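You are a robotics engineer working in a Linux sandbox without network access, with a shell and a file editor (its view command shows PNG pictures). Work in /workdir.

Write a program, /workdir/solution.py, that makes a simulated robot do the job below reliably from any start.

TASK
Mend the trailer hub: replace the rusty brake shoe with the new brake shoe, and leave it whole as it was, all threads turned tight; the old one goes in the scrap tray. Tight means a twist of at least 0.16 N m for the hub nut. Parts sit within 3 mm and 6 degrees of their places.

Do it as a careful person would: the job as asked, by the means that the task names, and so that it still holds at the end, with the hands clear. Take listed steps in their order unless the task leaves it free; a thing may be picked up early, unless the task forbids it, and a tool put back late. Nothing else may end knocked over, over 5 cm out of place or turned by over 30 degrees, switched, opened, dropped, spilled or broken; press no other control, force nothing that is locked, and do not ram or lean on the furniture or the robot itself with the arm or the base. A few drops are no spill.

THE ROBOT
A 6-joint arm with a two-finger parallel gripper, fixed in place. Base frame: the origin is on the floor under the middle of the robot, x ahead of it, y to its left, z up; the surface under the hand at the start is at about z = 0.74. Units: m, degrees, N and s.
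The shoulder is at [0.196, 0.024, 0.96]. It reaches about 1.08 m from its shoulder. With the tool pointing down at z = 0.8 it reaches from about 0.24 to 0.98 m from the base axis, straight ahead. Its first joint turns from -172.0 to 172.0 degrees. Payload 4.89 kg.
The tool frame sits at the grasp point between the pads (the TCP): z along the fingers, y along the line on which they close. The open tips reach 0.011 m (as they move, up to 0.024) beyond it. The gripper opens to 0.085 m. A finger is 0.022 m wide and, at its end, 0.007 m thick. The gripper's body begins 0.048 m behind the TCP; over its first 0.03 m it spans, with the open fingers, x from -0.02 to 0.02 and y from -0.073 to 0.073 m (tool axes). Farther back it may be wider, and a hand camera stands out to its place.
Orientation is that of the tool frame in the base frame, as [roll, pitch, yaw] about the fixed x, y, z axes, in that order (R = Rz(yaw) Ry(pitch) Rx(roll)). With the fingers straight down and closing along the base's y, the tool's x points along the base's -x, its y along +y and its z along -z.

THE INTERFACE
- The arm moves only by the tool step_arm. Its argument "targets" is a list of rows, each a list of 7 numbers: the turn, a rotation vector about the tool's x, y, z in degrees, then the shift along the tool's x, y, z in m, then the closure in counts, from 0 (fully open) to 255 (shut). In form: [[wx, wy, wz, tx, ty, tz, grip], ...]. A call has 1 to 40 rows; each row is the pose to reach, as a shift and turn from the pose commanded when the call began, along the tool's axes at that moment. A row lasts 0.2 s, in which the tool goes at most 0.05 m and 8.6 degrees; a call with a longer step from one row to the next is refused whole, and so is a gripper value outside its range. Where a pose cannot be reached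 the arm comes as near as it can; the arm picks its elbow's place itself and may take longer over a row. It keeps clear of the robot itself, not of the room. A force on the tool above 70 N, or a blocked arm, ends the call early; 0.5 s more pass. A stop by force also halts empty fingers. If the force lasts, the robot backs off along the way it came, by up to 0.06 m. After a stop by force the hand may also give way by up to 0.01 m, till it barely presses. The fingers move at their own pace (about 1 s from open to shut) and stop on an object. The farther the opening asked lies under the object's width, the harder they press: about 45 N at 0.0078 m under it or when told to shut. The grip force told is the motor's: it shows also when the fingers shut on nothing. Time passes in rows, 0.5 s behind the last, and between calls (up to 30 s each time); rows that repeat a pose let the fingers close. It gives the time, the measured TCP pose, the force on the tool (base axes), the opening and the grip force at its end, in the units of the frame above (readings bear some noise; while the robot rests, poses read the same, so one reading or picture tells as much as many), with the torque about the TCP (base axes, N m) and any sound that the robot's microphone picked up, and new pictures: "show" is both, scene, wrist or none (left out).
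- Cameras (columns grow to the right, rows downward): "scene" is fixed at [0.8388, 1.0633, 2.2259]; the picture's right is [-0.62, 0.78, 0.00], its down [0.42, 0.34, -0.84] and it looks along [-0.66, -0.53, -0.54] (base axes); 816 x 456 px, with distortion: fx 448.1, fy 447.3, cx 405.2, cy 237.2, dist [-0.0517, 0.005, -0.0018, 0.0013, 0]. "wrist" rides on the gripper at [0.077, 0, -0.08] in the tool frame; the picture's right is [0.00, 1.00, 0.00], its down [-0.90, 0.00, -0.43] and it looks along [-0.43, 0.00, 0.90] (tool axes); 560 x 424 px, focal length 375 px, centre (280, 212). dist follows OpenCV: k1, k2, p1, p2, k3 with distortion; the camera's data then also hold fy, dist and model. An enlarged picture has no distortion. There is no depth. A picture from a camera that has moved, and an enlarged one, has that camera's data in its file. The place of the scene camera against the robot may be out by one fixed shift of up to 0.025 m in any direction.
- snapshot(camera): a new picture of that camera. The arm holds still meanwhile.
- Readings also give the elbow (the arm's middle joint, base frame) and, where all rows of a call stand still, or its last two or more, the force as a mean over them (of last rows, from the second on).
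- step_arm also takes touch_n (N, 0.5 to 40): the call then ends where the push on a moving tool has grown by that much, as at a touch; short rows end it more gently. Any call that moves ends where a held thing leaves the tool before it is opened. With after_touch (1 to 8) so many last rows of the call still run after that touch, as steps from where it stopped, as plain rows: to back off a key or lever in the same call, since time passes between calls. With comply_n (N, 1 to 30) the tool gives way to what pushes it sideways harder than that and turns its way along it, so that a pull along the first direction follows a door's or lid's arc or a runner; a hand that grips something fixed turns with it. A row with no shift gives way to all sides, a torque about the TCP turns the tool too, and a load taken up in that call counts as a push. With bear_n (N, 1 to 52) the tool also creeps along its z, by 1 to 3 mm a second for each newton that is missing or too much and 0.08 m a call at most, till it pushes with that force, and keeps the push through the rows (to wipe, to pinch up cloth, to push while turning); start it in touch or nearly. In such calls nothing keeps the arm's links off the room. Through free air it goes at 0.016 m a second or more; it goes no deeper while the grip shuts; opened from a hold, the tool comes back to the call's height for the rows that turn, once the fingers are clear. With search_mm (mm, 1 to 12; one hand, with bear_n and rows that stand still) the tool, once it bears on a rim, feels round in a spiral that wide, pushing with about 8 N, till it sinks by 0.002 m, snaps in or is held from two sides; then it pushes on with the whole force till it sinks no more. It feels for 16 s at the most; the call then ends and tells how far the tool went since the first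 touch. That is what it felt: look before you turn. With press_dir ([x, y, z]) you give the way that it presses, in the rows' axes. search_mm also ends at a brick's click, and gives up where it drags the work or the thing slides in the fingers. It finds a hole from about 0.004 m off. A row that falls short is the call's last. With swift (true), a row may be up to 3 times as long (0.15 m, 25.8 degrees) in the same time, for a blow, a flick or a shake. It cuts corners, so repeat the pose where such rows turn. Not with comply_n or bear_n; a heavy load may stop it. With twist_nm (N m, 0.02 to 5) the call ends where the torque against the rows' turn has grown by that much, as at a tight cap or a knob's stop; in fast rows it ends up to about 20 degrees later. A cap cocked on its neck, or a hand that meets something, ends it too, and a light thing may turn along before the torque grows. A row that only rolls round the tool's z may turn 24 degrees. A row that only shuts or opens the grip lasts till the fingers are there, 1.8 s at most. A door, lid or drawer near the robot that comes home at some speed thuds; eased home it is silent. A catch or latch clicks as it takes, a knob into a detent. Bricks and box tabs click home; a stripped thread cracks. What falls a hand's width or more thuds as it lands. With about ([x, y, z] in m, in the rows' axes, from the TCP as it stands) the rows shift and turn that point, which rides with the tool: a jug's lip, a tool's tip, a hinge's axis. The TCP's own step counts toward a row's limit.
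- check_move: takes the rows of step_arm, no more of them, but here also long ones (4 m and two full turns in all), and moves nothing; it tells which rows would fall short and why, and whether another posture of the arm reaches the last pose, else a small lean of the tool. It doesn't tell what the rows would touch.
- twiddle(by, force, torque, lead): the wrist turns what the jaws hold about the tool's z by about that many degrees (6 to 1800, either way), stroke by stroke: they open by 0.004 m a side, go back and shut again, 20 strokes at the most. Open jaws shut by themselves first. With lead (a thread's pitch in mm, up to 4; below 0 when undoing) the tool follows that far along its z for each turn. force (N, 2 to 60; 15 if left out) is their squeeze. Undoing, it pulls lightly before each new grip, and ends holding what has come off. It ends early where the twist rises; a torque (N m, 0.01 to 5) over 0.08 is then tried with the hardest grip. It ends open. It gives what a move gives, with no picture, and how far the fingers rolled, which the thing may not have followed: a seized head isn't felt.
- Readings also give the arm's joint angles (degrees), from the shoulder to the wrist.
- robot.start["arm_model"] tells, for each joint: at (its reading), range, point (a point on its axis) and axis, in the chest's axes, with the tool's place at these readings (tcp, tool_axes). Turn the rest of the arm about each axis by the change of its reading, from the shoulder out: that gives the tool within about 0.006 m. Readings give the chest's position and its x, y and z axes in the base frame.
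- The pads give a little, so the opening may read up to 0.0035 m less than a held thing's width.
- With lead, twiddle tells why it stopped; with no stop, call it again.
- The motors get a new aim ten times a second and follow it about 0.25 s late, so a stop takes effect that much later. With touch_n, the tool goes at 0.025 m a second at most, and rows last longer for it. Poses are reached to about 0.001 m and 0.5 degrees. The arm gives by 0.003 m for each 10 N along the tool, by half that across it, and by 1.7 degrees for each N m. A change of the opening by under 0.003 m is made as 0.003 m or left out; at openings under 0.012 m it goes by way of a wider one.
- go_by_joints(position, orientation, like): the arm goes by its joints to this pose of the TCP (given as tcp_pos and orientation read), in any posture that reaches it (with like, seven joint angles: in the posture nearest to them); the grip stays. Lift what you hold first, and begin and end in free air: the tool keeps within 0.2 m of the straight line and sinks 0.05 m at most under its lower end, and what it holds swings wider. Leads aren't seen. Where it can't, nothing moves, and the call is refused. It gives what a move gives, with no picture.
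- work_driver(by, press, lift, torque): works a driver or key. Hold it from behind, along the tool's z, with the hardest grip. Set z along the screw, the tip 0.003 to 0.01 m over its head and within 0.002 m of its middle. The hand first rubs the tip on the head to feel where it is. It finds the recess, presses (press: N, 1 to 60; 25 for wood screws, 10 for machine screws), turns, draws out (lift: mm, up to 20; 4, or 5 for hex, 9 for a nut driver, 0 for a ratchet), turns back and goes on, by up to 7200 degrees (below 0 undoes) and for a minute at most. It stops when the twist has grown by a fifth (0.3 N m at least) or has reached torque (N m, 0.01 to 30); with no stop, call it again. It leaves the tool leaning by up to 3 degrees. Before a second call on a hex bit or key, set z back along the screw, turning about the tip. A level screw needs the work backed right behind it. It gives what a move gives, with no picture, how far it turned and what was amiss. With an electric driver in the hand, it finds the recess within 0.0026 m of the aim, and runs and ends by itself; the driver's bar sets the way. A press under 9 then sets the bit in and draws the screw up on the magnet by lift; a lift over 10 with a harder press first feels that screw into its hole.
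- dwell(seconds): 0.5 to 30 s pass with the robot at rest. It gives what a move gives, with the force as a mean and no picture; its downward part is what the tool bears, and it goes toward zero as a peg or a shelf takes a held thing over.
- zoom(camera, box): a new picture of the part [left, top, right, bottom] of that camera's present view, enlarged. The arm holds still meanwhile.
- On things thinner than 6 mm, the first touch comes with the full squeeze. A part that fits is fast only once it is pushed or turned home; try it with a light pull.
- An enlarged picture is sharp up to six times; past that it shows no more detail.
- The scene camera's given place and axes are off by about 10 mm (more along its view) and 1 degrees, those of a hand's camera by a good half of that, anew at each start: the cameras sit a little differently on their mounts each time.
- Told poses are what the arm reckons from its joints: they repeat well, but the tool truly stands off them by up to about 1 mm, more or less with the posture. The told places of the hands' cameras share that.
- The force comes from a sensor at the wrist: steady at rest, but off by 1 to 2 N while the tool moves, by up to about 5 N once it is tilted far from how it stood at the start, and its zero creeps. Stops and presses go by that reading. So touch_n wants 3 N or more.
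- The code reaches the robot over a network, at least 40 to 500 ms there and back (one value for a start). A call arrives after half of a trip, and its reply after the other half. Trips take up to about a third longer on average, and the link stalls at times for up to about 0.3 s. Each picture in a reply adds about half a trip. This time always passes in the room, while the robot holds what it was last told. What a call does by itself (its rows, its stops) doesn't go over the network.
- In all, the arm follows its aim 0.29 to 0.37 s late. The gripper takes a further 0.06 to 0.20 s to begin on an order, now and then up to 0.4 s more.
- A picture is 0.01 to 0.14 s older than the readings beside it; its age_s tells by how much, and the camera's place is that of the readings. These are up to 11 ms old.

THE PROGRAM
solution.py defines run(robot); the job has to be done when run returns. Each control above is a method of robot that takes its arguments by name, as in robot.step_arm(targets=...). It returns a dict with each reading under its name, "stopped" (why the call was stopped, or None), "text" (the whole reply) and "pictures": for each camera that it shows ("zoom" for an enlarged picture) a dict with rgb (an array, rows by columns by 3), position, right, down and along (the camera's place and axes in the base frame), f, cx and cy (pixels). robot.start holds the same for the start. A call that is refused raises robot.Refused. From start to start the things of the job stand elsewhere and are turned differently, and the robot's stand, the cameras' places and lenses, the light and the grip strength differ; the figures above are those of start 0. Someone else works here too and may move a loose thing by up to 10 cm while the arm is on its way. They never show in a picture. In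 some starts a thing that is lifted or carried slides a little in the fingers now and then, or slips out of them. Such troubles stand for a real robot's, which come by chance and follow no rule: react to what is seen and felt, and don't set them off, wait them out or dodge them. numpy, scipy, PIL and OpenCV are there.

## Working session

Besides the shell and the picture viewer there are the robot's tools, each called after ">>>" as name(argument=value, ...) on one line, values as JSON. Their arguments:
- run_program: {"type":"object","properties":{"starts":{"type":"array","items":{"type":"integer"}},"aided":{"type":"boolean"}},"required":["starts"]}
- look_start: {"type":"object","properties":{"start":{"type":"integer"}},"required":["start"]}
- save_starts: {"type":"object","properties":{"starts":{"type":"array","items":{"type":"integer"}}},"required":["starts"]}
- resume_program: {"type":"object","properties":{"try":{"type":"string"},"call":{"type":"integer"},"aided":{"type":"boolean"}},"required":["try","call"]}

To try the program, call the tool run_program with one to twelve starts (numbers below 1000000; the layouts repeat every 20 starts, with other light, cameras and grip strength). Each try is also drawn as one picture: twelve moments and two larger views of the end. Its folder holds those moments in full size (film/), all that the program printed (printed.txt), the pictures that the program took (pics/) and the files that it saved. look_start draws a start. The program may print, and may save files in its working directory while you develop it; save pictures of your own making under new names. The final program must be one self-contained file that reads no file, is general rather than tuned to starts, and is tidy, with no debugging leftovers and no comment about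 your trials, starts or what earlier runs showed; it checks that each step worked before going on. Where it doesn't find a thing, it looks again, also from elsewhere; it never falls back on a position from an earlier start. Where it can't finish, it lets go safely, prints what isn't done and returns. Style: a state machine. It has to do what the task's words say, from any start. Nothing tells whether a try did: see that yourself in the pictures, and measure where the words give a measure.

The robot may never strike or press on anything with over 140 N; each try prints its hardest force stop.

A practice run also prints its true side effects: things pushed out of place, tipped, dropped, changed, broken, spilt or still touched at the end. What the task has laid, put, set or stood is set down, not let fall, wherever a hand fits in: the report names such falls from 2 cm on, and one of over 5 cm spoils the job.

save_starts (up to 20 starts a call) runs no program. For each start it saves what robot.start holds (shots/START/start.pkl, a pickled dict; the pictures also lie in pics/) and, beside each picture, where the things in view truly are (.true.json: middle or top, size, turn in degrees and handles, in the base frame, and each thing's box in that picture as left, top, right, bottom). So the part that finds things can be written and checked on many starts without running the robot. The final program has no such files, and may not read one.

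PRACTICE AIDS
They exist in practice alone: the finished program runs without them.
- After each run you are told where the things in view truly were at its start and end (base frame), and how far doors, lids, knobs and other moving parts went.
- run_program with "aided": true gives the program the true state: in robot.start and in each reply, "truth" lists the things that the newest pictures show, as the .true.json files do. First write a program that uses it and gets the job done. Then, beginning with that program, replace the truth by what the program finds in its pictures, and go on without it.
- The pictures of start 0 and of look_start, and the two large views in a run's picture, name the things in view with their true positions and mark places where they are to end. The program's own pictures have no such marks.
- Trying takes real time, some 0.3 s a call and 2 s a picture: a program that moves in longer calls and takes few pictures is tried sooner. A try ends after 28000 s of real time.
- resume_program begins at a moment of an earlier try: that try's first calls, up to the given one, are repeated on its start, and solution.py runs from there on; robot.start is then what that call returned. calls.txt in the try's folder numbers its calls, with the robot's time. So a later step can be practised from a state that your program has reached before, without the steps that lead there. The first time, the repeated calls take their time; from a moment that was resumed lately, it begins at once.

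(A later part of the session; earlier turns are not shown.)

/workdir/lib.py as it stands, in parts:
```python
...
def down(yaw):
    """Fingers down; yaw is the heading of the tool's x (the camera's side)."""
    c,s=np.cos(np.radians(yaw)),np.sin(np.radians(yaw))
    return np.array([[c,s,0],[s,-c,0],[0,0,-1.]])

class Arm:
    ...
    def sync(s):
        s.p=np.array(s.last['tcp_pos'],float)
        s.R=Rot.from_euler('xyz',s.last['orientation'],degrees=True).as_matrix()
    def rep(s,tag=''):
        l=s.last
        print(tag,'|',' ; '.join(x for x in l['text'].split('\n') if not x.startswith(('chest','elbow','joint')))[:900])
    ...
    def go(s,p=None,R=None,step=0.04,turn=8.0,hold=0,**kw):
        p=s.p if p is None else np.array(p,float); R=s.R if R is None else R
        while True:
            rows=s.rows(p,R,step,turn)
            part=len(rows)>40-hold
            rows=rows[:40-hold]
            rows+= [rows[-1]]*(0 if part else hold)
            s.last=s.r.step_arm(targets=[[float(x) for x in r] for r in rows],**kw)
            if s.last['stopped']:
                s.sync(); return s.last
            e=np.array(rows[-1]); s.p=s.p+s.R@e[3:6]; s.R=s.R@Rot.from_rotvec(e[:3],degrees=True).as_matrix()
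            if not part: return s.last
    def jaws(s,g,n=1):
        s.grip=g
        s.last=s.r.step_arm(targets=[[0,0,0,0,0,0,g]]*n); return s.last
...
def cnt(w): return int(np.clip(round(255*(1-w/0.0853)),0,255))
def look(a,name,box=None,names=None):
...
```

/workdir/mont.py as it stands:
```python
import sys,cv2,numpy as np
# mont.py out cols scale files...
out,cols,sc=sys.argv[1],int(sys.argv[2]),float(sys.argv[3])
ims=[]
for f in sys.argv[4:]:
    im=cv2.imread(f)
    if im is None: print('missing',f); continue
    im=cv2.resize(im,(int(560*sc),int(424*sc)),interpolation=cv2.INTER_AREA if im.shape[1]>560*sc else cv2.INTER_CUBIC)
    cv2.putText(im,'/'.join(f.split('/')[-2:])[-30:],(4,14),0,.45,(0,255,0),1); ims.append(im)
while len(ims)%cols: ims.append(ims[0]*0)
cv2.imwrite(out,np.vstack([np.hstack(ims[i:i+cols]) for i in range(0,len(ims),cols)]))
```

```bash
cd /workdir/runs/005_start0; grep -v "   T " printed.txt; tail -5 calls.txt; python3 ../../mont.py ../../m.png 3 1 cap0.png cap1.png cap2.png nut0.png nut0z.png nut1z.png
```

```text
 | t: 3.1 ; tcp_pos: [0.2696, -0.6707, 0.9997] ; orientation: [179.9, 0.0, 90.0] ; force: [0.2, -0.4, -0.5] ; wrist_torque: [0.04, 0.04, 0.0] ; grip_width: 0.0853 ; gripper_force: 0.0
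g0 | t: 4.1 ; tcp_pos: [0.2701, -0.6704, 1.0002] ; orientation: [179.9, 0.1, 90.0] ; force: [1.2, 0.3, -0.5] ; mean force: [1.13, 0.35, -0.58] ; wrist_torque: [-0.06, 0.19, -0.01] ; grip_width: 0.0853 ; gripper_force: 0.1
g50 | t: 5.4 ; tcp_pos: [0.2701, -0.6703, 1.0002] ; orientation: [179.9, 0.1, 90.0] ; force: [1.2, 0.4, -0.6] ; mean force: [1.11, 0.36, -0.57] ; wrist_torque: [-0.07, 0.19, -0.01] ; grip_width: 0.0683 ; gripper_force: 0.1
g100 | t: 6.8 ; tcp_pos: [0.2701, -0.6704, 1.0002] ; orientation: [179.9, 0.1, 90.0] ; force: [1.1, 0.5, -0.4] ; mean force: [1.09, 0.36, -0.58] ; wrist_torque: [-0.09, 0.17, 0.0] ; grip_width: 0.0524 ; gripper_force: 0.0
g150 | t: 8.1 ; tcp_pos: [0.2701, -0.6704, 1.0002] ; orientation: [179.9, 0.1, 90.0] ; force: [1.2, 0.5, -0.6] ; mean force: [1.1, 0.36, -0.57] ; wrist_torque: [-0.07, 0.18, 0.0] ; grip_width: 0.0351 ; gripper_force: 0.0
g200 | t: 9.5 ; tcp_pos: [0.2701, -0.6704, 1.0002] ; orientation: [179.9, 0.1, 90.0] ; force: [1.1, 0.4, -0.7] ; mean force: [1.11, 0.36, -0.57] ; wrist_torque: [-0.07, 0.18, 0.0] ; grip_width: 0.0184 ; gripper_force: 0.0
g230 | t: 10.7 ; tcp_pos: [0.2701, -0.6704, 1.0002] ; orientation: [179.9, 0.1, 90.0] ; force: [1.2, 0.3, -0.6] ; mean force: [1.11, 0.37, -0.58] ; wrist_torque: [-0.06, 0.19, 0.0] ; grip_width: 0.0084 ; gripper_force: 0.0
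g255 | t: 12.0 ; tcp_pos: [0.2701, -0.6703, 1.0002] ; orientation: [179.9, 0.1, 90.0] ; force: [1.1, 0.4, -0.6] ; mean force: [1.13, 0.35, -0.57] ; wrist_torque: [-0.07, 0.16, 0.0] ; grip_width: 0.0 ; gripper_force: 36.1
g0 | t: 14.1 ; tcp_pos: [0.2701, -0.6704, 1.0002] ; orientation: [179.9, 0.1, 90.0] ; force: [1.1, 0.3, -0.4] ; mean force: [1.09, 0.38, -0.58] ; wrist_torque: [-0.05, 0.17, 0.0] ; grip_width: 0.0853 ; gripper_force: 0.1
 | t: 15.5 ; tcp_pos: [0.2696, -0.6703, 0.8871] ; orientation: [179.9, 0.1, 90.0] ; force: [1.4, -0.3, -0.1] ; wrist_torque: [0.02, 0.18, 0.0] ; grip_width: 0.0853 ; gripper_force: 0.1
grip | t: 18.1 ; tcp_pos: [0.2701, -0.6705, 0.889] ; orientation: [180.0, 0.2, 90.0] ; force: [1.1, 1.1, 4.3] ; mean force: [1.41, 0.61, 3.43] ; wrist_torque: [0.0, 0.13, 0.0] ; grip_width: 0.05 ; gripper_force: 43.5
pull | t: 19.2 ; tcp_pos: [0.2701, -0.6705, 0.889] ; orientation: [180.0, 0.2, 90.0] ; force: [1.3, -0.2, -1.9] ; wrist_torque: [-0.04, 0.16, 0.0] ; grip_width: 0.05 ; gripper_force: 43.7
pull | t: 21.0 ; tcp_pos: [0.2698, -0.6702, 0.892] ; orientation: [179.9, 0.3, 90.0] ; force: [0.3, -0.4, -0.1] ; wrist_torque: [-0.02, 0.0, 0.0] ; grip_width: 0.05 ; gripper_force: 43.2 ; heard: pop
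pull | t: 22.9 ; tcp_pos: [0.2698, -0.6703, 0.8963] ; orientation: [180.0, 0.2, 90.0] ; force: [1.3, 0.3, -1.7] ; wrist_torque: [-0.04, 0.18, 0.0] ; grip_width: 0.05 ; gripper_force: 43.8
pull | t: 23.8 ; tcp_pos: [0.27, -0.6706, 0.8992] ; orientation: [180.0, 0.2, 90.0] ; force: [0.7, -0.5, -1.4] ; wrist_torque: [0.07, 0.1, 0.0] ; grip_width: 0.05 ; gripper_force: 43.3
pull | t: 24.8 ; tcp_pos: [0.2699, -0.6703, 0.902] ; orientation: [180.0, 0.2, 90.0] ; force: [1.1, -0.3, -1.4] ; wrist_torque: [0.03, 0.16, 0.0] ; grip_width: 0.05 ; gripper_force: 43.6
pull | t: 25.7 ; tcp_pos: [0.2699, -0.6703, 0.9053] ; orientation: [180.0, 0.2, 90.0] ; force: [0.5, 0.7, -1.1] ; wrist_torque: [-0.11, 0.07, 0.0] ; grip_width: 0.05 ; gripper_force: 43.5
up | t: 27.1 ; tcp_pos: [0.27, -0.6703, 1.0001] ; orientation: [180.0, 0.2, 90.0] ; force: [1.1, 0.1, -0.6] ; wrist_torque: [-0.01, 0.15, -0.01] ; grip_width: 0.05 ; gripper_force: 43.5
 | t: 30.9 ; tcp_pos: [0.0998, -0.54, 0.8003] ; orientation: [-180.0, 0.0, 90.1] ; force: [0.9, -1.1, -0.6] ; wrist_torque: [0.16, 0.13, 0.01] ; grip_width: 0.05 ; gripper_force: 43.9
set | t: 32.5 ; tcp_pos: [0.1, -0.5402, 0.7883] ; orientation: [-180.0, 0.0, 90.1] ; force: [2.2, -1.4, 0.2] ; wrist_torque: [0.15, 0.26, 0.04] ; grip_width: 0.05 ; gripper_force: 43.4 ; stopped in row 1: the force on the tool changed by as much as was asked; the commanded pose now lies on the row's line, as far along as the tool got
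29 38.1 s zoom
30 39.7 s step_arm
31 39.8 s snapshot
32 40.0 s zoom
33 41.7 s step_arm
```

View /workdir/m.png

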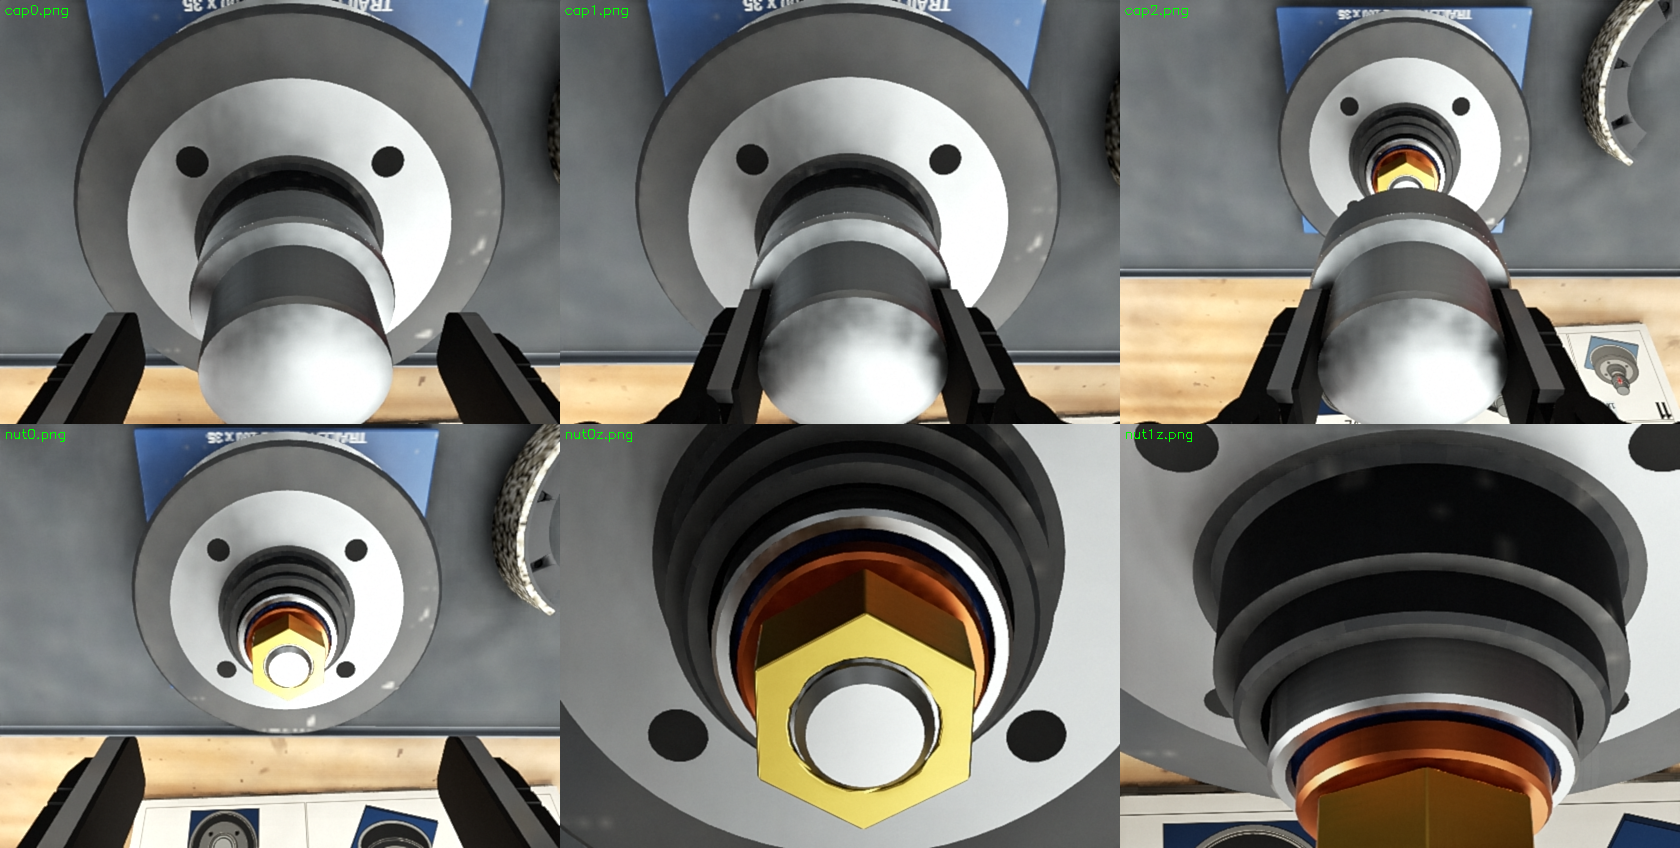

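```bash
cd /workdir; cat >> lib.py <<'E'
def tip(w):
    return 0.024-0.935*(0.05715-np.sqrt(0.05715**2-(w/2-0.005)**2))
def roll(a,deg,dz=0,per=20,**kw):
    n=int(np.ceil(abs(deg)/per))
    a.last=a.r.step_arm(targets=[[0,0,deg*k/n,0,0,dz*k/n,a.grip] for k in range(1,n+1)],**kw)
    if a.last['stopped']: a.sync()
    else:
        a.p=a.p+a.R@np.array([0,0,dz]); a.R=a.R@Rot.from_rotvec([0,0,deg],degrees=True).as_matrix()
E
cat > e1.py <<'E'
def run(robot):
    a=Arm(robot)
    H=np.array([.27,-.67,0])
    a.jaws(cnt(.045))
    a.go(H+[0,0,.8955],down(90)); a.rep()
    a.jaws(255); a.rep('grip')
    for k in range(4):
        roll(a,-15,per=5); a.rep('turn')
    look(a,'n0',names=['nut'])
    for k in range(2):
        roll(a,-60); a.rep('turn')
    look(a,'n1',names=['nut'])
    a.jaws(cnt(.045)); roll(a,180); a.rep()
    for k in range(6):
        a.last=robot.twiddle(by=-720,force=20,lead=-1.5); a.sync(); a.rep('tw')
        look(a,f'n{k+2}',names=['nut'])
        if 'off' in a.last['text']: break
E
cat lib.py e1.py > solution.py
```

```text
(no output)
```

>>> resume_program(try="runs/005_start0", call=33, aided=true)

```text
start 0: the program ran to its end; ended at 183 s after 17 calls; force stops 0; side effects: hub nut is still touched; picture: runs/006_start0/film.png
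truly, at the start (base frame, m): brake shoe middle [0.447, -0.616, 0.761], turned 171.0 degrees; brake drum middle [0.27, -0.67, 0.815], turned -180.0 degrees; dust cap middle [0.27, -0.67, 0.87], turned -180.0 degrees; shoe scrap top [0.605, -0.595, 0.749], turned 180.0 degrees; stub axle stand middle [0.27, -0.67, 0.816], turned 180.0 degrees; brake pan middle [0.27, -0.65, 0.746], turned 180.0 degrees
truly, at the end (base frame, m): brake shoe middle [0.447, -0.616, 0.761], turned 171.0 degrees; brake drum middle [0.27, -0.67, 0.815], turned -180.0 degrees; small bearing middle [0.27, -0.67, 0.855], turned -180.0 degrees; thrust washer middle [0.27, -0.67, 0.866], turned -180.0 degrees; hub nut middle [0.27, -0.67, 0.888], turned -20.0 degrees; dust cap middle [0.1, -0.54, 0.769], turned -180.0 degrees; shoe scrap top [0.605, -0.595, 0.749], turned -180.0 degrees; stub axle stand middle [0.27, -0.67, 0.816], turned -180.0 degrees; brake pan middle [0.27, -0.65, 0.746], turned -180.0 degrees; brake leaflet middle [0.336, -0.993, 0.873], turned -177.0 degrees; scrap tray middle [0.605, -0.595, 0.76], turned -180.0 degrees
2, 0.01] ; grip_width: 0.03 ; gripper_force: 44.5
turn | t: 47.3 ; tcp_pos: [0.2702, -0.67, 0.8959] ; orientation: [-179.7, 0.2, 104.6] ; force: [3.8, -2.4, 0.5] ; wrist_torque: [-0.22, -0.05, -0.19] ; grip_width: 0.03 ; gripper_force: 44.7
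turn | t: 48.7 ; tcp_pos: [0.2702, -0.6699, 0.8959] ; orientation: [-179.8, 0.3, 119.8] ; force: [3.5, -3.9, -0.1] ; wrist_torque: [0.11, 0.02, -0.03] ; grip_width: 0.03 ; gripper_force: 44.9
turn | t: 50.0 ; tcp_pos: [0.2703, -0.6699, 0.896] ; orientation: [-179.8, 0.1, 134.7] ; force: [2.9, -2.3, 0.1] ; wrist_torque: [-0.2, -0.16, -0.03] ; grip_width: 0.03 ; gripper_force: 44.5
turn | t: 51.6 ; tcp_pos: [0.2703, -0.6699, 0.8961] ; orientation: [-179.8, 0.1, 149.8] ; force: [3.7, -1.7, -0.3] ; wrist_torque: [-0.3, -0.02, -0.03] ; grip_width: 0.03 ; gripper_force: 45.1
   T {'name': 'hub nut', 'centre': [0.27, -0.67, 0.878], 'size': [0.03, 0.035, 0.016], 'yaw': -120.0, 'tilt': 0, 'foot_top_z': [0.87, 0.886]}
turn | t: 53.1 ; tcp_pos: [0.2702, -0.6697, 0.8963] ; orientation: [-179.9, 0.1, -150.4] ; force: [2.2, 4.6, 2.8] ; wrist_torque: [-0.3, -0.19, -0.02] ; grip_width: 0.03 ; gripper_force: 44.6
turn | t: 54.5 ; tcp_pos: [0.2699, -0.6695, 0.8966] ; orientation: [-179.9, 0.0, -90.3] ; force: [1.6, 0.9, 2.7] ; wrist_torque: [0.15, -0.14, -0.03] ; grip_width: 0.03 ; gripper_force: 45.0
   T {'name': 'hub nut', 'centre': [0.27, -0.67, 0.878], 'size': [0.03, 0.035, 0.016], 'yaw': 0.0, 'tilt': 0, 'foot_top_z': [0.87, 0.886]}
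 | t: 58.6 ; tcp_pos: [0.2692, -0.6696, 0.8955] ; orientation: [-179.9, -0.1, 89.8] ; force: [0.0, -0.6, -0.1] ; wrist_torque: [0.07, -0.01, 0.02] ; grip_width: 0.0451 ; gripper_force: 0.0
tw | t: 128.0 ; tcp_pos: [0.2703, -0.6702, 0.8989] ; orientation: [-179.2, -0.1, 89.6] ; force: [-0.1, 0.7, -0.3] ; mean force: [-0.1, 0.62, -0.22] ; wrist_torque: [-0.1, -0.03, 0.0] ; grip_width: 0.0451 ; gripper_force: 0.0 ; fingers rolled: -720.0 ; strokes: 6
   T {'name': 'hub nut', 'centre': [0.27, -0.67, 0.881], 'size': [0.03, 0.035, 0.016], 'yaw': 0.0, 'tilt': 0, 'foot_top_z': [0.873, 0.889]}
tw | t: 183.2 ; tcp_pos: [0.2695, -0.6703, 0.9064] ; orientation: [179.9, -0.5, -110.2] ; force: [0.1, 0.3, -0.9] ; wrist_torque: [-0.04, 0.01, -0.01] ; grip_width: 0.03 ; gripper_force: 44.6 ; fingers rolled: -700.0 ; strokes: 5 ; stopped: it has come off its thread and is still held
   T {'name': 'hub nut', 'centre': [0.27, -0.67, 0.888], 'size': [0.03, 0.035, 0.016], 'yaw': -20.0, 'tilt': 2, 'foot_top_z': [0.88, 0.897]}
```

```bash
cd /workdir; cat > e1.py <<'E'
def put(a,xy,z,open_w):
    a.go([*a.p[:2],.99]); a.rep('up')
    a.go([*xy,.99],down(90))
    a.go([*xy,z+.008]); a.rep('over')
    a.go([*xy,z-.008],touch_n=3); a.rep('set')
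    a.jaws(cnt(open_w)); a.go([*xy,.99])
def run(robot):
    a=Arm(robot); a.grip=255
    H=np.array([.27,-.67,0])
    a.go(a.p+[0,0,.02],step=.005); a.rep('lift'); look(a,'a0',names=['nut'])
    put(a,[.02,-.54],.745+.0265,.045)
    a.go(H+[0,0,.95]); look(a,'a1',names=['nut','wash']);look(a,'a1z',[187,141,373,282],False)
    a.jaws(cnt(.05))
    a.go(H+[0,0,.864+tip(.038)]); a.rep()
    a.jaws(255); a.rep('grip washer')
    a.go(a.p+[0,0,.03],step=.005); a.rep('lift'); look(a,'a2',names=['wash'])
    put(a,[-.05,-.54],.746+tip(.038),.05)
    a.go(H+[0,0,.95]); look(a,'a3',names=['bear','wash']);look(a,'a3z',[187,141,373,282],False)
    a.jaws(cnt(.06))
    a.go(H+[0,0,.855+tip(.047)]); a.rep()
    a.jaws(255); a.rep('grip bearing')
    for k in range(4):
        a.go(a.p+[0,0,.004]); a.rep('lift')
    a.go(a.p+[0,0,.03],step=.005); a.rep('lift'); look(a,'a4',names=['bear','drum'])
    put(a,[-.05,-.61],.752+tip(.047),.06)
    a.go(H+[0,0,.95]); look(a,'a5',names=['bear','drum']);look(a,'a5z',[187,141,373,282],False)
    a.jaws(0)
    a.go(H+[0,0,.828+tip(.064)]); a.rep()
    a.jaws(255); a.rep('grip drum')
    look(a,'a6',names=['drum'])
    for k in range(4):
        a.go(a.p+[0,0,.004]); a.rep('lift')
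    a.go(a.p+[0,0,.12],step=.01); a.rep('lift'); look(a,'a7',names=['drum'])
    a.go([.03,-.72,a.p[2]],step=.02)
    a.go([.03,-.72,.83],step=.02); a.rep()
    a.go([.03,-.72,.80],touch_n=10); a.rep('set')
    a.jaws(0); a.go([.03,-.72,.99])
    a.go(H+[0,0,.95]); look(a,'a8')
    a.go(H+[0,0.0,.95],down(0)); look(a,'a9',names=False)
    a.go(H+[0,0.0,.95],down(90))
E
cat lib.py e1.py > solution.py
```

```text
(no output)
```

>>> resume_program(try="runs/006_start0", call=50, aided=true)

```text
start 0: the program ran to its end; ended at 278 s after 63 calls; force stops 0; side effects: none; picture: runs/007_start0/film.png
truly, at the start (base frame, m): brake shoe middle [0.447, -0.616, 0.761], turned 171.0 degrees; brake drum middle [0.27, -0.67, 0.815], turned -180.0 degrees; dust cap middle [0.27, -0.67, 0.87], turned -180.0 degrees; shoe scrap top [0.605, -0.595, 0.749], turned 180.0 degrees; stub axle stand middle [0.27, -0.67, 0.816], turned 180.0 degrees; brake pan middle [0.27, -0.65, 0.746], turned 180.0 degrees
truly, at the end (base frame, m): brake shoe middle [0.447, -0.616, 0.761], turned 171.0 degrees; brake drum middle [0.27, -0.67, 0.815], turned -180.0 degrees; small bearing middle [0.27, -0.67, 0.855], turned -180.0 degrees; thrust washer middle [0.27, -0.67, 0.866], turned -180.0 degrees; dust cap middle [0.1, -0.54, 0.769], turned -180.0 degrees; shoe scrap top [0.605, -0.595, 0.749], turned -180.0 degrees; stub axle stand middle [0.27, -0.67, 0.816], turned -180.0 degrees; brake pan middle [0.27, -0.65, 0.746], turned -180.0 degrees; brake leaflet middle [0.336, -0.993, 0.873], turned -177.0 degrees
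 tcp_pos: [0.3054, -0.678, 1.0555] ; orientation: [-179.8, -0.1, 90.2] ; force: [0.1, -0.2, 0.0] ; wrist_torque: [0.01, 0.01, 0.01] ; grip_width: 0.0 ; gripper_force: 34.8
lift | t: 254.3 ; tcp_pos: [0.3056, -0.6779, 1.0589] ; orientation: [-179.8, -0.1, 90.2] ; force: [0.3, -0.6, -0.5] ; wrist_torque: [0.08, 0.03, 0.01] ; grip_width: 0.0 ; gripper_force: 34.8
lift | t: 257.5 ; tcp_pos: [0.3059, -0.6782, 1.1794] ; orientation: [-179.8, -0.1, 90.2] ; force: [0.1, 0.5, -0.6] ; wrist_torque: [-0.09, 0.0, 0.02] ; grip_width: 0.0 ; gripper_force: 34.4
   T {'name': 'brake drum', 'centre': [0.27, -0.67, 0.815], 'size': [0.172, 0.172, 0.077], 'yaw': -180.0, 'tilt': 0, 'foot_top_z': [0.777, 0.854]}
 | t: 263.3 ; tcp_pos: [0.0653, -0.7289, 1.0276] ; orientation: [-179.9, -0.1, 90.2] ; force: [-0.5, -0.5, 0.2] ; wrist_torque: [0.06, -0.08, 0.02] ; grip_width: 0.0 ; gripper_force: 34.9
set | t: 265.3 ; tcp_pos: [0.0655, -0.729, 0.9977] ; orientation: [-179.8, -0.1, 90.2] ; force: [0.5, 0.2, -0.8] ; wrist_torque: [-0.05, 0.06, 0.03] ; grip_width: 0.0 ; gripper_force: 34.4
   T {'name': 'brake shoe', 'centre': [0.447, -0.616, 0.761], 'size': [0.061, 0.148, 0.033], 'yaw': 171.0, 'tilt': 0, 'foot_top_z': [0.745, 0.778]}
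   T {'name': 'brake drum', 'centre': [0.27, -0.67, 0.815], 'size': [0.172, 0.172, 0.077], 'yaw': -180.0, 'tilt': 0, 'foot_top_z': [0.777, 0.854]}
   T {'name': 'small bearing', 'centre': [0.27, -0.67, 0.855], 'size': [0.047, 0.047, 0.015], 'yaw': -180.0, 'tilt': 0, 'foot_top_z': [0.848, 0.863]}
   T {'name': 'thrust washer', 'centre': [0.27, -0.67, 0.866], 'size': [0.038, 0.038, 0.006], 'yaw': -180.0, 'tilt': 0, 'foot_top_z': [0.863, 0.869]}
   T {'name': 'hub nut', 'centre': [0.02, -0.541, 0.753], 'size': [0.03, 0.035, 0.016], 'yaw': 179.0, 'tilt': 0, 'foot_top_z': [0.745, 0.761]}
   T {'name': 'dust cap', 'centre': [0.1, -0.54, 0.769], 'size': [0.064, 0.064, 0.048], 'yaw': -180.0, 'tilt': 0, 'foot_top_z': [0.745, 0.792]}
   T {'name': 'shoe scrap', 'top': [0.605, -0.595, 0.749], 'size': [0.124, 0.184], 'yaw': -180.0}
   T {'name': 'stub axle stand', 'centre': [0.27, -0.67, 0.816], 'size': [0.19, 0.19, 0.143], 'yaw': -180.0, 'tilt': 0, 'foot_top_z': [0.745, 0.888]}
   T {'name': 'brake pan', 'centre': [0.27, -0.65, 0.746], 'size': [0.84, 0.34, 0.013], 'yaw': -180.0, 'tilt': 0, 'foot_top_z': [0.74, 0.753]}
   T {'name': 'brake leaflet', 'centre': [0.336, -0.993, 0.873], 'size': [0.42, 0.193, 0.265], 'yaw': -177.0, 'tilt': 0, 'foot_top_z': [0.74, 1.005]}
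```

```bash
cd /workdir/runs/007_start0; cat printed.txt | cut -c1-330 | head -24; head -60 calls.txt | tail -15
```

```text
lift | t: 185.1 ; tcp_pos: [0.2695, -0.6702, 0.9267] ; orientation: [179.9, -0.5, -110.2] ; force: [0.4, -0.2, -1.5] ; wrist_torque: [0.02, 0.06, 0.0] ; grip_width: 0.03 ; gripper_force: 44.7
   T {'name': 'hub nut', 'centre': [0.27, -0.67, 0.909], 'size': [0.03, 0.035, 0.016], 'yaw': -20.0, 'tilt': 2, 'foot_top_z': [0.901, 0.918]}
up | t: 186.4 ; tcp_pos: [0.2695, -0.6702, 0.9902] ; orientation: [179.9, -0.5, -110.2] ; force: [1.2, 0.1, -0.6] ; wrist_torque: [-0.03, 0.17, 0.0] ; grip_width: 0.03 ; gripper_force: 45.2
over | t: 192.9 ; tcp_pos: [0.0203, -0.5403, 0.8293] ; orientation: [-179.8, 0.0, 90.2] ; force: [0.4, 0.4, -0.8] ; wrist_torque: [-0.05, 0.06, 0.02] ; grip_width: 0.03 ; gripper_force: 45.0 ; out of reach, approached as far as the arm can: row 5 (row 5: the arm would meet the robot's body; short by 0.015 m and 0.0 degrees)
set | t: 193.9 ; tcp_pos: [0.0203, -0.5402, 0.8281] ; orientation: [-179.8, -0.1, 90.2] ; force: [1.1, 0.4, -0.3] ; wrist_torque: [-0.05, 0.16, 0.02] ; grip_width: 0.03 ; gripper_force: 44.2 ; out of reach, approached as far as the arm can: row 1 (row 1: the arm would meet the robot's body; short by 0.015 m and 0.0 degrees)
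   T {'name': 'thrust washer', 'centre': [0.27, -0.67, 0.866], 'size': [0.038, 0.038, 0.006], 'yaw': -180.0, 'tilt': 0, 'foot_top_z': [0.863, 0.869]}
   T {'name': 'hub nut', 'centre': [0.02, -0.541, 0.753], 'size': [0.03, 0.035, 0.016], 'yaw': 179.0, 'tilt': 0, 'foot_top_z': [0.745, 0.761]}
 | t: 202.4 ; tcp_pos: [0.27, -0.6702, 0.9511] ; orientation: [-179.8, -0.1, 90.2] ; force: [0.6, -0.7, 0.4] ; wrist_torque: [0.09, 0.09, 0.02] ; grip_width: 0.05 ; gripper_force: 0.1
grip washer | t: 204.2 ; tcp_pos: [0.27, -0.6701, 0.9511] ; orientation: [-179.8, -0.1, 90.2] ; force: [0.5, -0.2, 0.3] ; mean force: [0.74, -0.48, 0.43] ; wrist_torque: [0.02, 0.06, 0.02] ; grip_width: 0.0 ; gripper_force: 33.9
lift | t: 206.3 ; tcp_pos: [0.2696, -0.6702, 0.9817] ; orientation: [-179.8, 0.0, 90.2] ; force: [0.9, -0.2, -0.6] ; wrist_torque: [0.02, 0.13, -0.01] ; grip_width: 0.0 ; gripper_force: 33.8
   T {'name': 'thrust washer', 'centre': [0.27, -0.67, 0.866], 'size': [0.038, 0.038, 0.006], 'yaw': -180.0, 'tilt': 0, 'foot_top_z': [0.863, 0.869]}
up | t: 207.6 ; tcp_pos: [0.2699, -0.6698, 1.0548] ; orientation: [-179.8, 0.0, 90.2] ; force: [0.7, 0.2, -0.9] ; wrist_torque: [-0.04, 0.1, 0.0] ; grip_width: 0.0 ; gripper_force: 33.6
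over | t: 211.6 ; tcp_pos: [-0.0397, -0.5446, 0.9525] ; orientation: [-179.9, -0.1, 90.2] ; force: [0.6, -0.6, -0.4] ; wrist_torque: [0.07, 0.09, 0.01] ; grip_width: 0.0 ; gripper_force: 33.6 ; out of reach, approached as far as the arm can: row 3 (row 3: the arm would meet the robot's body; short by 0.004 m and 0.0 degrees)
set | t: 212.5 ; tcp_pos: [-0.0398, -0.5446, 0.9527] ; orientation: [-179.8, -0.1, 90.2] ; force: [0.5, -0.6, 0.0] ; wrist_torque: [0.07, 0.07, 0.0] ; grip_width: 0.0 ; gripper_force: 33.9 ; out of reach, approached as far as the arm can: row 1 (row 1: the arm would meet the robot's body; short by 0.016 m and 0.0 degrees)
   T {'name': 'small bearing', 'centre': [0.27, -0.67, 0.855], 'size': [0.047, 0.047, 0.015], 'yaw': -180.0, 'tilt': 0, 'foot_top_z': [0.848, 0.863]}
   T {'name': 'thrust washer', 'centre': [0.27, -0.67, 0.866], 'size': [0.038, 0.038, 0.006], 'yaw': -180.0, 'tilt': 0, 'foot_top_z': [0.863, 0.869]}
 | t: 223.6 ; tcp_pos: [0.2803, -0.674, 1.0681] ; orientation: [-179.8, -0.1, 90.2] ; force: [0.0, 0.3, -1.0] ; wrist_torque: [-0.07, -0.01, 0.03] ; grip_width: 0.0597 ; gripper_force: 0.0
grip bearing | t: 225.3 ; tcp_pos: [0.2802, -0.6738, 1.0681] ; orientation: [-179.8, -0.1, 90.2] ; force: [0.4, 0.4, -1.0] ; mean force: [0.09, 0.48, -0.83] ; wrist_torque: [-0.07, 0.04, 0.03] ; grip_width: 0.0 ; gripper_force: 36.5
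lift | t: 226.3 ; tcp_pos: [0.2803, -0.6738, 1.0724] ; orientation: [-179.8, -0.1, 90.2] ; force: [0.3, 0.4, -0.2] ; wrist_torque: [-0.06, 0.04, 0.01] ; grip_width: 0.0 ; gripper_force: 36.5
lift | t: 227.2 ; tcp_pos: [0.2802, -0.6734, 1.0761] ; orientation: [-179.8, -0.1, 90.2] ; force: [1.0, 0.6, -0.4] ; wrist_torque: [-0.1, 0.15, 0.02] ; grip_width: 0.0 ; gripper_force: 36.3
lift | t: 228.2 ; tcp_pos: [0.2803, -0.6738, 1.0805] ; orientation: [-179.8, -0.1, 90.2] ; force: [0.0, 0.3, -0.1] ; wrist_torque: [-0.06, 0.0, 0.01] ; grip_width: 0.0 ; gripper_force: 36.3
lift | t: 229.1 ; tcp_pos: [0.2804, -0.6739, 1.0843] ; orientation: [-179.8, 0.0, 90.2] ; force: [-0.4, 0.7, -0.3] ; wrist_torque: [-0.13, -0.05, 0.0] ; grip_width: 0.0 ; gripper_force: 36.3
lift | t: 231.3 ; tcp_pos: [0.2804, -0.6735, 1.1138] ; orientation: [-179.8, -0.1, 90.2] ; force: [0.8, 0.3, -0.7] ; wrist_torque: [-0.05, 0.1, 0.0] ; grip_width: 0.0 ; gripper_force: 36.2
   T {'name': 'brake drum', 'centre': [0.27, -0.67, 0.815], 'size': [0.172, 0.172, 0.077], 'yaw': -180.0, 'tilt': 0, 'foot_top_z': [0.777, 0.854]}
46 58.6 s step_arm
47 128.0 s twiddle
48 128.1 s snapshot
49 183.2 s twiddle
50 183.3 s snapshot
51 185.1 s step_arm
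52 185.2 s snapshot
53 186.4 s step_arm
54 191.2 s step_arm
55 192.9 s step_arm
56 193.9 s step_arm
57 195.2 s step_arm
58 197.2 s step_arm
59 199.6 s step_arm
60 199.8 s snapshot
```

```bash
cd /workdir; python3 - <<'E'
s=open('lib.py').read()
s=s.replace("""            if s.last['stopped']:
                s.sync(); return s.last
            e=""","""            if 'out of reach' in s.last['text']:
                s.rep('SHORT'); raise RuntimeError('short')
            if s.last['stopped']:
                s.sync(); return s.last
            e=""")
open('lib.py','w').write(s)
E
cat > e1.py <<'E'
def chk(a,pts,R):
    rows=[]
    w=Rot.from_matrix(a.R.T@R).as_rotvec(degrees=True)
    for p in pts:
        rows.append([float(x) for x in (*w,*(a.R.T@(np.array(p)-a.p)),0)])
    return a.r.check_move(targets=rows)
def run(robot):
    a=Arm(robot)
    a.go([.27,-.6,1.0],down(90))
    r=chk(a,[[.02,-.54,1.0],[.02,-.54,.77]],down(90)); print(r)
    r=chk(a,[[.12,-.54,1.0],[.12,-.54,.77]],down(90)); print(r)
    for yaw in (90,0,180):
      for y in (-.45,-.55,-.65,-.75,-.85,-.92):
        line=''
        for x in (-.15,-.1,-.05,0,.05,.1,.15):
            r=chk(a,[[x,y,1.0],[x,y,.765]],down(yaw))
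            t=r['text']
            line+=' B' if 'body' in t else ' x' if 'short' in t and 'no row' not in t else ' .'
        print(yaw,y,line)
E
cat lib.py e1.py > solution.py
```

```text
(no output)
```

>>> run_program(starts=[0], aided=true)

```text
start 0: the program ran to its end; ended at 14 s after 129 calls; force stops 0; side effects: none; picture: runs/008_start0/film.png
truly, at the start (base frame, m): brake shoe middle [0.447, -0.616, 0.761], turned 171.0 degrees; brake drum middle [0.27, -0.67, 0.815], turned -180.0 degrees; dust cap middle [0.27, -0.67, 0.87], turned -180.0 degrees; shoe scrap top [0.605, -0.595, 0.749], turned 180.0 degrees; stub axle stand middle [0.27, -0.67, 0.816], turned 180.0 degrees; brake pan middle [0.27, -0.65, 0.746], turned 180.0 degrees
truly, at the end (base frame, m): brake shoe middle [0.447, -0.616, 0.761], turned 171.0 degrees; brake drum middle [0.27, -0.67, 0.815], turned -180.0 degrees; dust cap middle [0.27, -0.67, 0.87], turned -180.0 degrees; shoe scrap top [0.605, -0.595, 0.749], turned 180.0 degrees; stub axle stand middle [0.27, -0.67, 0.816], turned 180.0 degrees; brake pan middle [0.27, -0.65, 0.746], turned 180.0 degrees; scrap tray middle [0.605, -0.595, 0.76], turned 180.0 degrees; brake leaflet middle [0.336, -0.993, 0.873], turned -177.0 degrees
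': -180.0, 'tilt': 0, 'foot_top_z': [0.777, 0.854]}, {'name': 'dust cap', 'centre': [0.27, -0.67, 0.87], 'size': [0.064, 0.064, 0.048], 'yaw': -180.0, 'tilt': 0, 'foot_top_z': [0.846, 0.893]}, {'name': 'shoe scrap', 'top': [0.605, -0.595, 0.749], 'size': [0.124, 0.184], 'yaw': 180.0}, {'name': 'stub axle stand', 'centre': [0.27, -0.67, 0.816], 'size': [0.19, 0.19, 0.143], 'yaw': 180.0, 'tilt': 0, 'foot_top_z': [0.745, 0.888]}, {'name': 'brake pan', 'centre': [0.27, -0.65, 0.746], 'size': [0.84, 0.34, 0.013], 'yaw': 180.0, 'tilt': 0, 'foot_top_z': [0.74, 0.753]}, {'name': 'scrap tray', 'centre': [0.605, -0.595, 0.76], 'size': [0.13, 0.19, 0.03], 'yaw': 180.0, 'tilt': 0, 'foot_top_z': [0.745, 0.775]}, {'name': 'brake leaflet', 'centre': [0.336, -0.993, 0.873], 'size': [0.42, 0.193, 0.265], 'yaw': -177.0, 'tilt': 0, 'foot_top_z': [0.74, 1.005]}], 'pictures': {}}
{'stopped': None, 'text': 'every row is in reach', 'every row is in reach': '', 'truth': [{'name': 'brake shoe', 'centre': [0.447, -0.616, 0.761], 'size': [0.061, 0.148, 0.033], 'yaw': 171.0, 'tilt': 0, 'foot_top_z': [0.745, 0.778]}, {'name': 'brake drum', 'centre': [0.27, -0.67, 0.815], 'size': [0.172, 0.172, 0.077], 'yaw': -180.0, 'tilt': 0, 'foot_top_z': [0.777, 0.854]}, {'name': 'dust cap', 'centre': [0.27, -0.67, 0.87], 'size': [0.064, 0.064, 0.048], 'yaw': -180.0, 'tilt': 0, 'foot_top_z': [0.846, 0.893]}, {'name': 'shoe scrap', 'top': [0.605, -0.595, 0.749], 'size': [0.124, 0.184], 'yaw': 180.0}, {'name': 'stub axle stand', 'centre': [0.27, -0.67, 0.816], 'size': [0.19, 0.19, 0.143], 'yaw': 180.0, 'tilt': 0, 'foot_top_z': [0.745, 0.888]}, {'name': 'brake pan', 'centre': [0.27, -0.65, 0.746], 'size': [0.84, 0.34, 0.013], 'yaw': 180.0, 'tilt': 0, 'foot_top_z': [0.74, 0.753]}, {'name': 'scrap tray', 'centre': [0.605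, -0.595, 0.76], 'size': [0.13, 0.19, 0.03], 'yaw': 180.0, 'tilt': 0, 'foot_top_z': [0.745, 0.775]}, {'name': 'brake leaflet', 'centre': [0.336, -0.993, 0.873], 'size': [0.42, 0.193, 0.265], 'yaw': -177.0, 'tilt': 0, 'foot_top_z': [0.74, 1.005]}], 'pictures': {}}
90 -0.45  B B B B . . .
90 -0.55  B B B B . . .
90 -0.65  B B B . . . .
90 -0.75  . . . . . . .
90 -0.85  . . . . . . .
90 -0.92  x x x x x x x
0 -0.45  B B B B . . .
0 -0.55  B B B B . . .
0 -0.65  B B B . . . .
0 -0.75  . . . . . . .
0 -0.85  . . . . . . .
0 -0.92  x x x x x x x
180 -0.45  B B B B . . .
180 -0.55  B B B B . . .
180 -0.65  B B B . . . .
180 -0.75  . . . . . . .
180 -0.85  . . . . . . .
180 -0.92  x x x x x x x
```

```bash
cd /workdir; cat > e1.py <<'E'
def put(a,xy,z,open_w):
    a.go([*a.p[:2],.99]); a.rep('up')
    a.go([*xy,.99],down(90))
    a.go([*xy,z+.008]); a.rep('over')
    a.go([*xy,z-.008],touch_n=3); a.rep('set')
    a.jaws(cnt(open_w)); a.go([*xy,.99])
def run(robot):
    a=Arm(robot); a.grip=255
    H=np.array([.27,-.67,0])
    a.go(a.p+[0,0,.02],step=.005); a.rep('lift'); look(a,'a0',names=['nut'])
    put(a,[.20,-.525],.745+.0265,.045)
    a.go(H+[0,0,.95]); look(a,'a1',names=['nut','wash']);look(a,'a1z',[187,141,373,282],False)
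    a.jaws(cnt(.05))
    a.go(H+[0,0,.864+tip(.038)]); a.rep()
    a.jaws(255); a.rep('grip washer')
    a.go(a.p+[0,0,.03],step=.005); a.rep('lift'); look(a,'a2',names=['wash'])
    put(a,[.45,-.76],.746+tip(.038),.05)
    a.go(H+[0,0,.95]); look(a,'a3',names=['bear','wash']);look(a,'a3z',[187,141,373,282],False)
    a.jaws(cnt(.06))
    a.go(H+[0,0,.855+tip(.047)]); a.rep()
    a.jaws(255); a.rep('grip bearing')
    for k in range(4):
        a.go(a.p+[0,0,.004]); a.rep('lift')
    a.go(a.p+[0,0,.03],step=.005); a.rep('lift'); look(a,'a4',names=['bear','drum'])
    put(a,[.55,-.76],.752+tip(.047),.06)
    a.go(H+[0,0,.95]); look(a,'a5',names=['bear','drum']);look(a,'a5z',[187,141,373,282],False)
    a.jaws(0)
    a.go(H+[0,0,.828+tip(.064)]); a.rep()
    a.jaws(255); a.rep('grip drum')
    look(a,'a6',names=['drum'])
    for k in range(4):
        a.go(a.p+[0,0,.004]); a.rep('lift')
    a.go(a.p+[0,0,.12],step=.01); a.rep('lift'); look(a,'a7',names=['drum'])
    a.go([.05,-.72,a.p[2]],step=.02)
    a.go([.05,-.72,.83],step=.02); a.rep()
    a.go([.05,-.72,.80],touch_n=10); a.rep('set')
    a.jaws(0); a.go([.05,-.72,.99])
    a.go(H+[0,0,.95]); look(a,'a8')
    a.go(H+[0,0.0,.95],down(0)); look(a,'a9',names=False)
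    a.go(H+[0,0.0,.95],down(90))
E
cat lib.py e1.py > solution.py
```

```text
(no output)
```

>>> resume_program(try="runs/006_start0", call=50, aided=true)

```text
start 0: the program crashed; ended at 240 s after 40 calls; force stops 0; side effects: none; picture: runs/009_start0/film.png
truly, at the start (base frame, m): brake shoe middle [0.447, -0.616, 0.761], turned 171.0 degrees; brake drum middle [0.27, -0.67, 0.815], turned -180.0 degrees; dust cap middle [0.27, -0.67, 0.87], turned -180.0 degrees; shoe scrap top [0.605, -0.595, 0.749], turned 180.0 degrees; stub axle stand middle [0.27, -0.67, 0.816], turned 180.0 degrees; brake pan middle [0.27, -0.65, 0.746], turned 180.0 degrees
truly, at the end (base frame, m): brake shoe middle [0.447, -0.616, 0.761], turned 171.0 degrees; brake drum middle [0.27, -0.67, 0.815], turned -180.0 degrees; small bearing middle [0.44, -0.719, 0.752], turned 165.0 degrees; thrust washer middle [0.451, -0.759, 0.748], turned -179.0 degrees; dust cap middle [0.1, -0.54, 0.769], turned -180.0 degrees; shoe scrap top [0.605, -0.595, 0.749], turned -180.0 degrees; scrap tray middle [0.605, -0.595, 0.76], turned -180.0 degrees; brake leaflet middle [0.336, -0.993, 0.873], turned -177.0 degrees; stub axle stand middle [0.27, -0.67, 0.816], turned -180.0 degrees; brake pan middle [0.27, -0.65, 0.746], turned -180.0 degrees
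9.9, -0.2, 90.3] ; force: [0.3, 0.1, -1.1] ; wrist_torque: [-0.04, 0.03, 0.0] ; grip_width: 0.0467 ; gripper_force: 43.2
lift | t: 227.4 ; tcp_pos: [0.2703, -0.6701, 0.892] ; orientation: [179.9, -0.2, 90.3] ; force: [0.7, 0.1, -1.2] ; wrist_torque: [-0.04, 0.09, 0.01] ; grip_width: 0.0467 ; gripper_force: 43.6
lift | t: 229.5 ; tcp_pos: [0.2704, -0.6699, 0.9222] ; orientation: [179.9, -0.2, 90.3] ; force: [1.1, -0.1, -1.4] ; wrist_torque: [-0.01, 0.16, 0.02] ; grip_width: 0.0467 ; gripper_force: 43.3
   T {'name': 'brake drum', 'centre': [0.27, -0.67, 0.815], 'size': [0.172, 0.172, 0.077], 'yaw': -180.0, 'tilt': 0, 'foot_top_z': [0.777, 0.854]}
   T {'name': 'small bearing', 'centre': [0.27, -0.67, 0.901], 'size': [0.047, 0.047, 0.015], 'yaw': 180.0, 'tilt': 0, 'foot_top_z': [0.894, 0.909]}
up | t: 230.8 ; tcp_pos: [0.2696, -0.6693, 0.9901] ; orientation: [179.9, -0.2, 90.3] ; force: [0.9, 0.3, -1.0] ; wrist_torque: [-0.05, 0.13, 0.0] ; grip_width: 0.0467 ; gripper_force: 43.0
over | t: 234.9 ; tcp_pos: [0.5499, -0.7599, 0.7812] ; orientation: [-179.9, 0.0, 90.0] ; force: [0.6, -0.3, -0.7] ; wrist_torque: [0.02, 0.07, 0.02] ; grip_width: 0.0 ; gripper_force: 33.0
set | t: 236.5 ; tcp_pos: [0.5495, -0.7598, 0.7689] ; orientation: [-179.9, 0.0, 89.9] ; force: [0.9, -0.3, 0.9] ; wrist_torque: [-0.02, 0.08, 0.02] ; grip_width: 0.0 ; gripper_force: 32.7 ; stopped in row 1: the force on the tool changed by as much as was asked; the commanded pose now lies on the row's line, as far along as the tool got
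SHORT | t: 240.4 ; tcp_pos: [0.55, -0.7588, 0.9163] ; orientation: [-180.0, 0.2, 90.0] ; force: [0.0, -0.3, -0.2] ; wrist_torque: [0.04, 0.0, 0.02] ; grip_width: 0.0599 ; gripper_force: 0.0 ; out of reach, approached as far as the arm can: row 5 (row 5: joint 3 at its end (1 is at the shoulder); short by 0.037 m and 0.0 degrees)
Traceback (most recent call last):
  File "solution.py", line 108, in run
    put(a,[.55,-.76],.752+tip(.047),.06)
    ~~~^^^^^^^^^^^^^^^^^^^^^^^^^^^^^^^^^
  File "solution.py", line 89, in put
    a.jaws(cnt(open_w)); a.go([*xy,.99])
                         ~~~~^^^^^^^^^^^
  File "solution.py", line 34, in go
    s.rep('SHORT'); raise RuntimeError('short')
                    ^^^^^^^^^^^^^^^^^^^^^^^^^^^
RuntimeError: short
```

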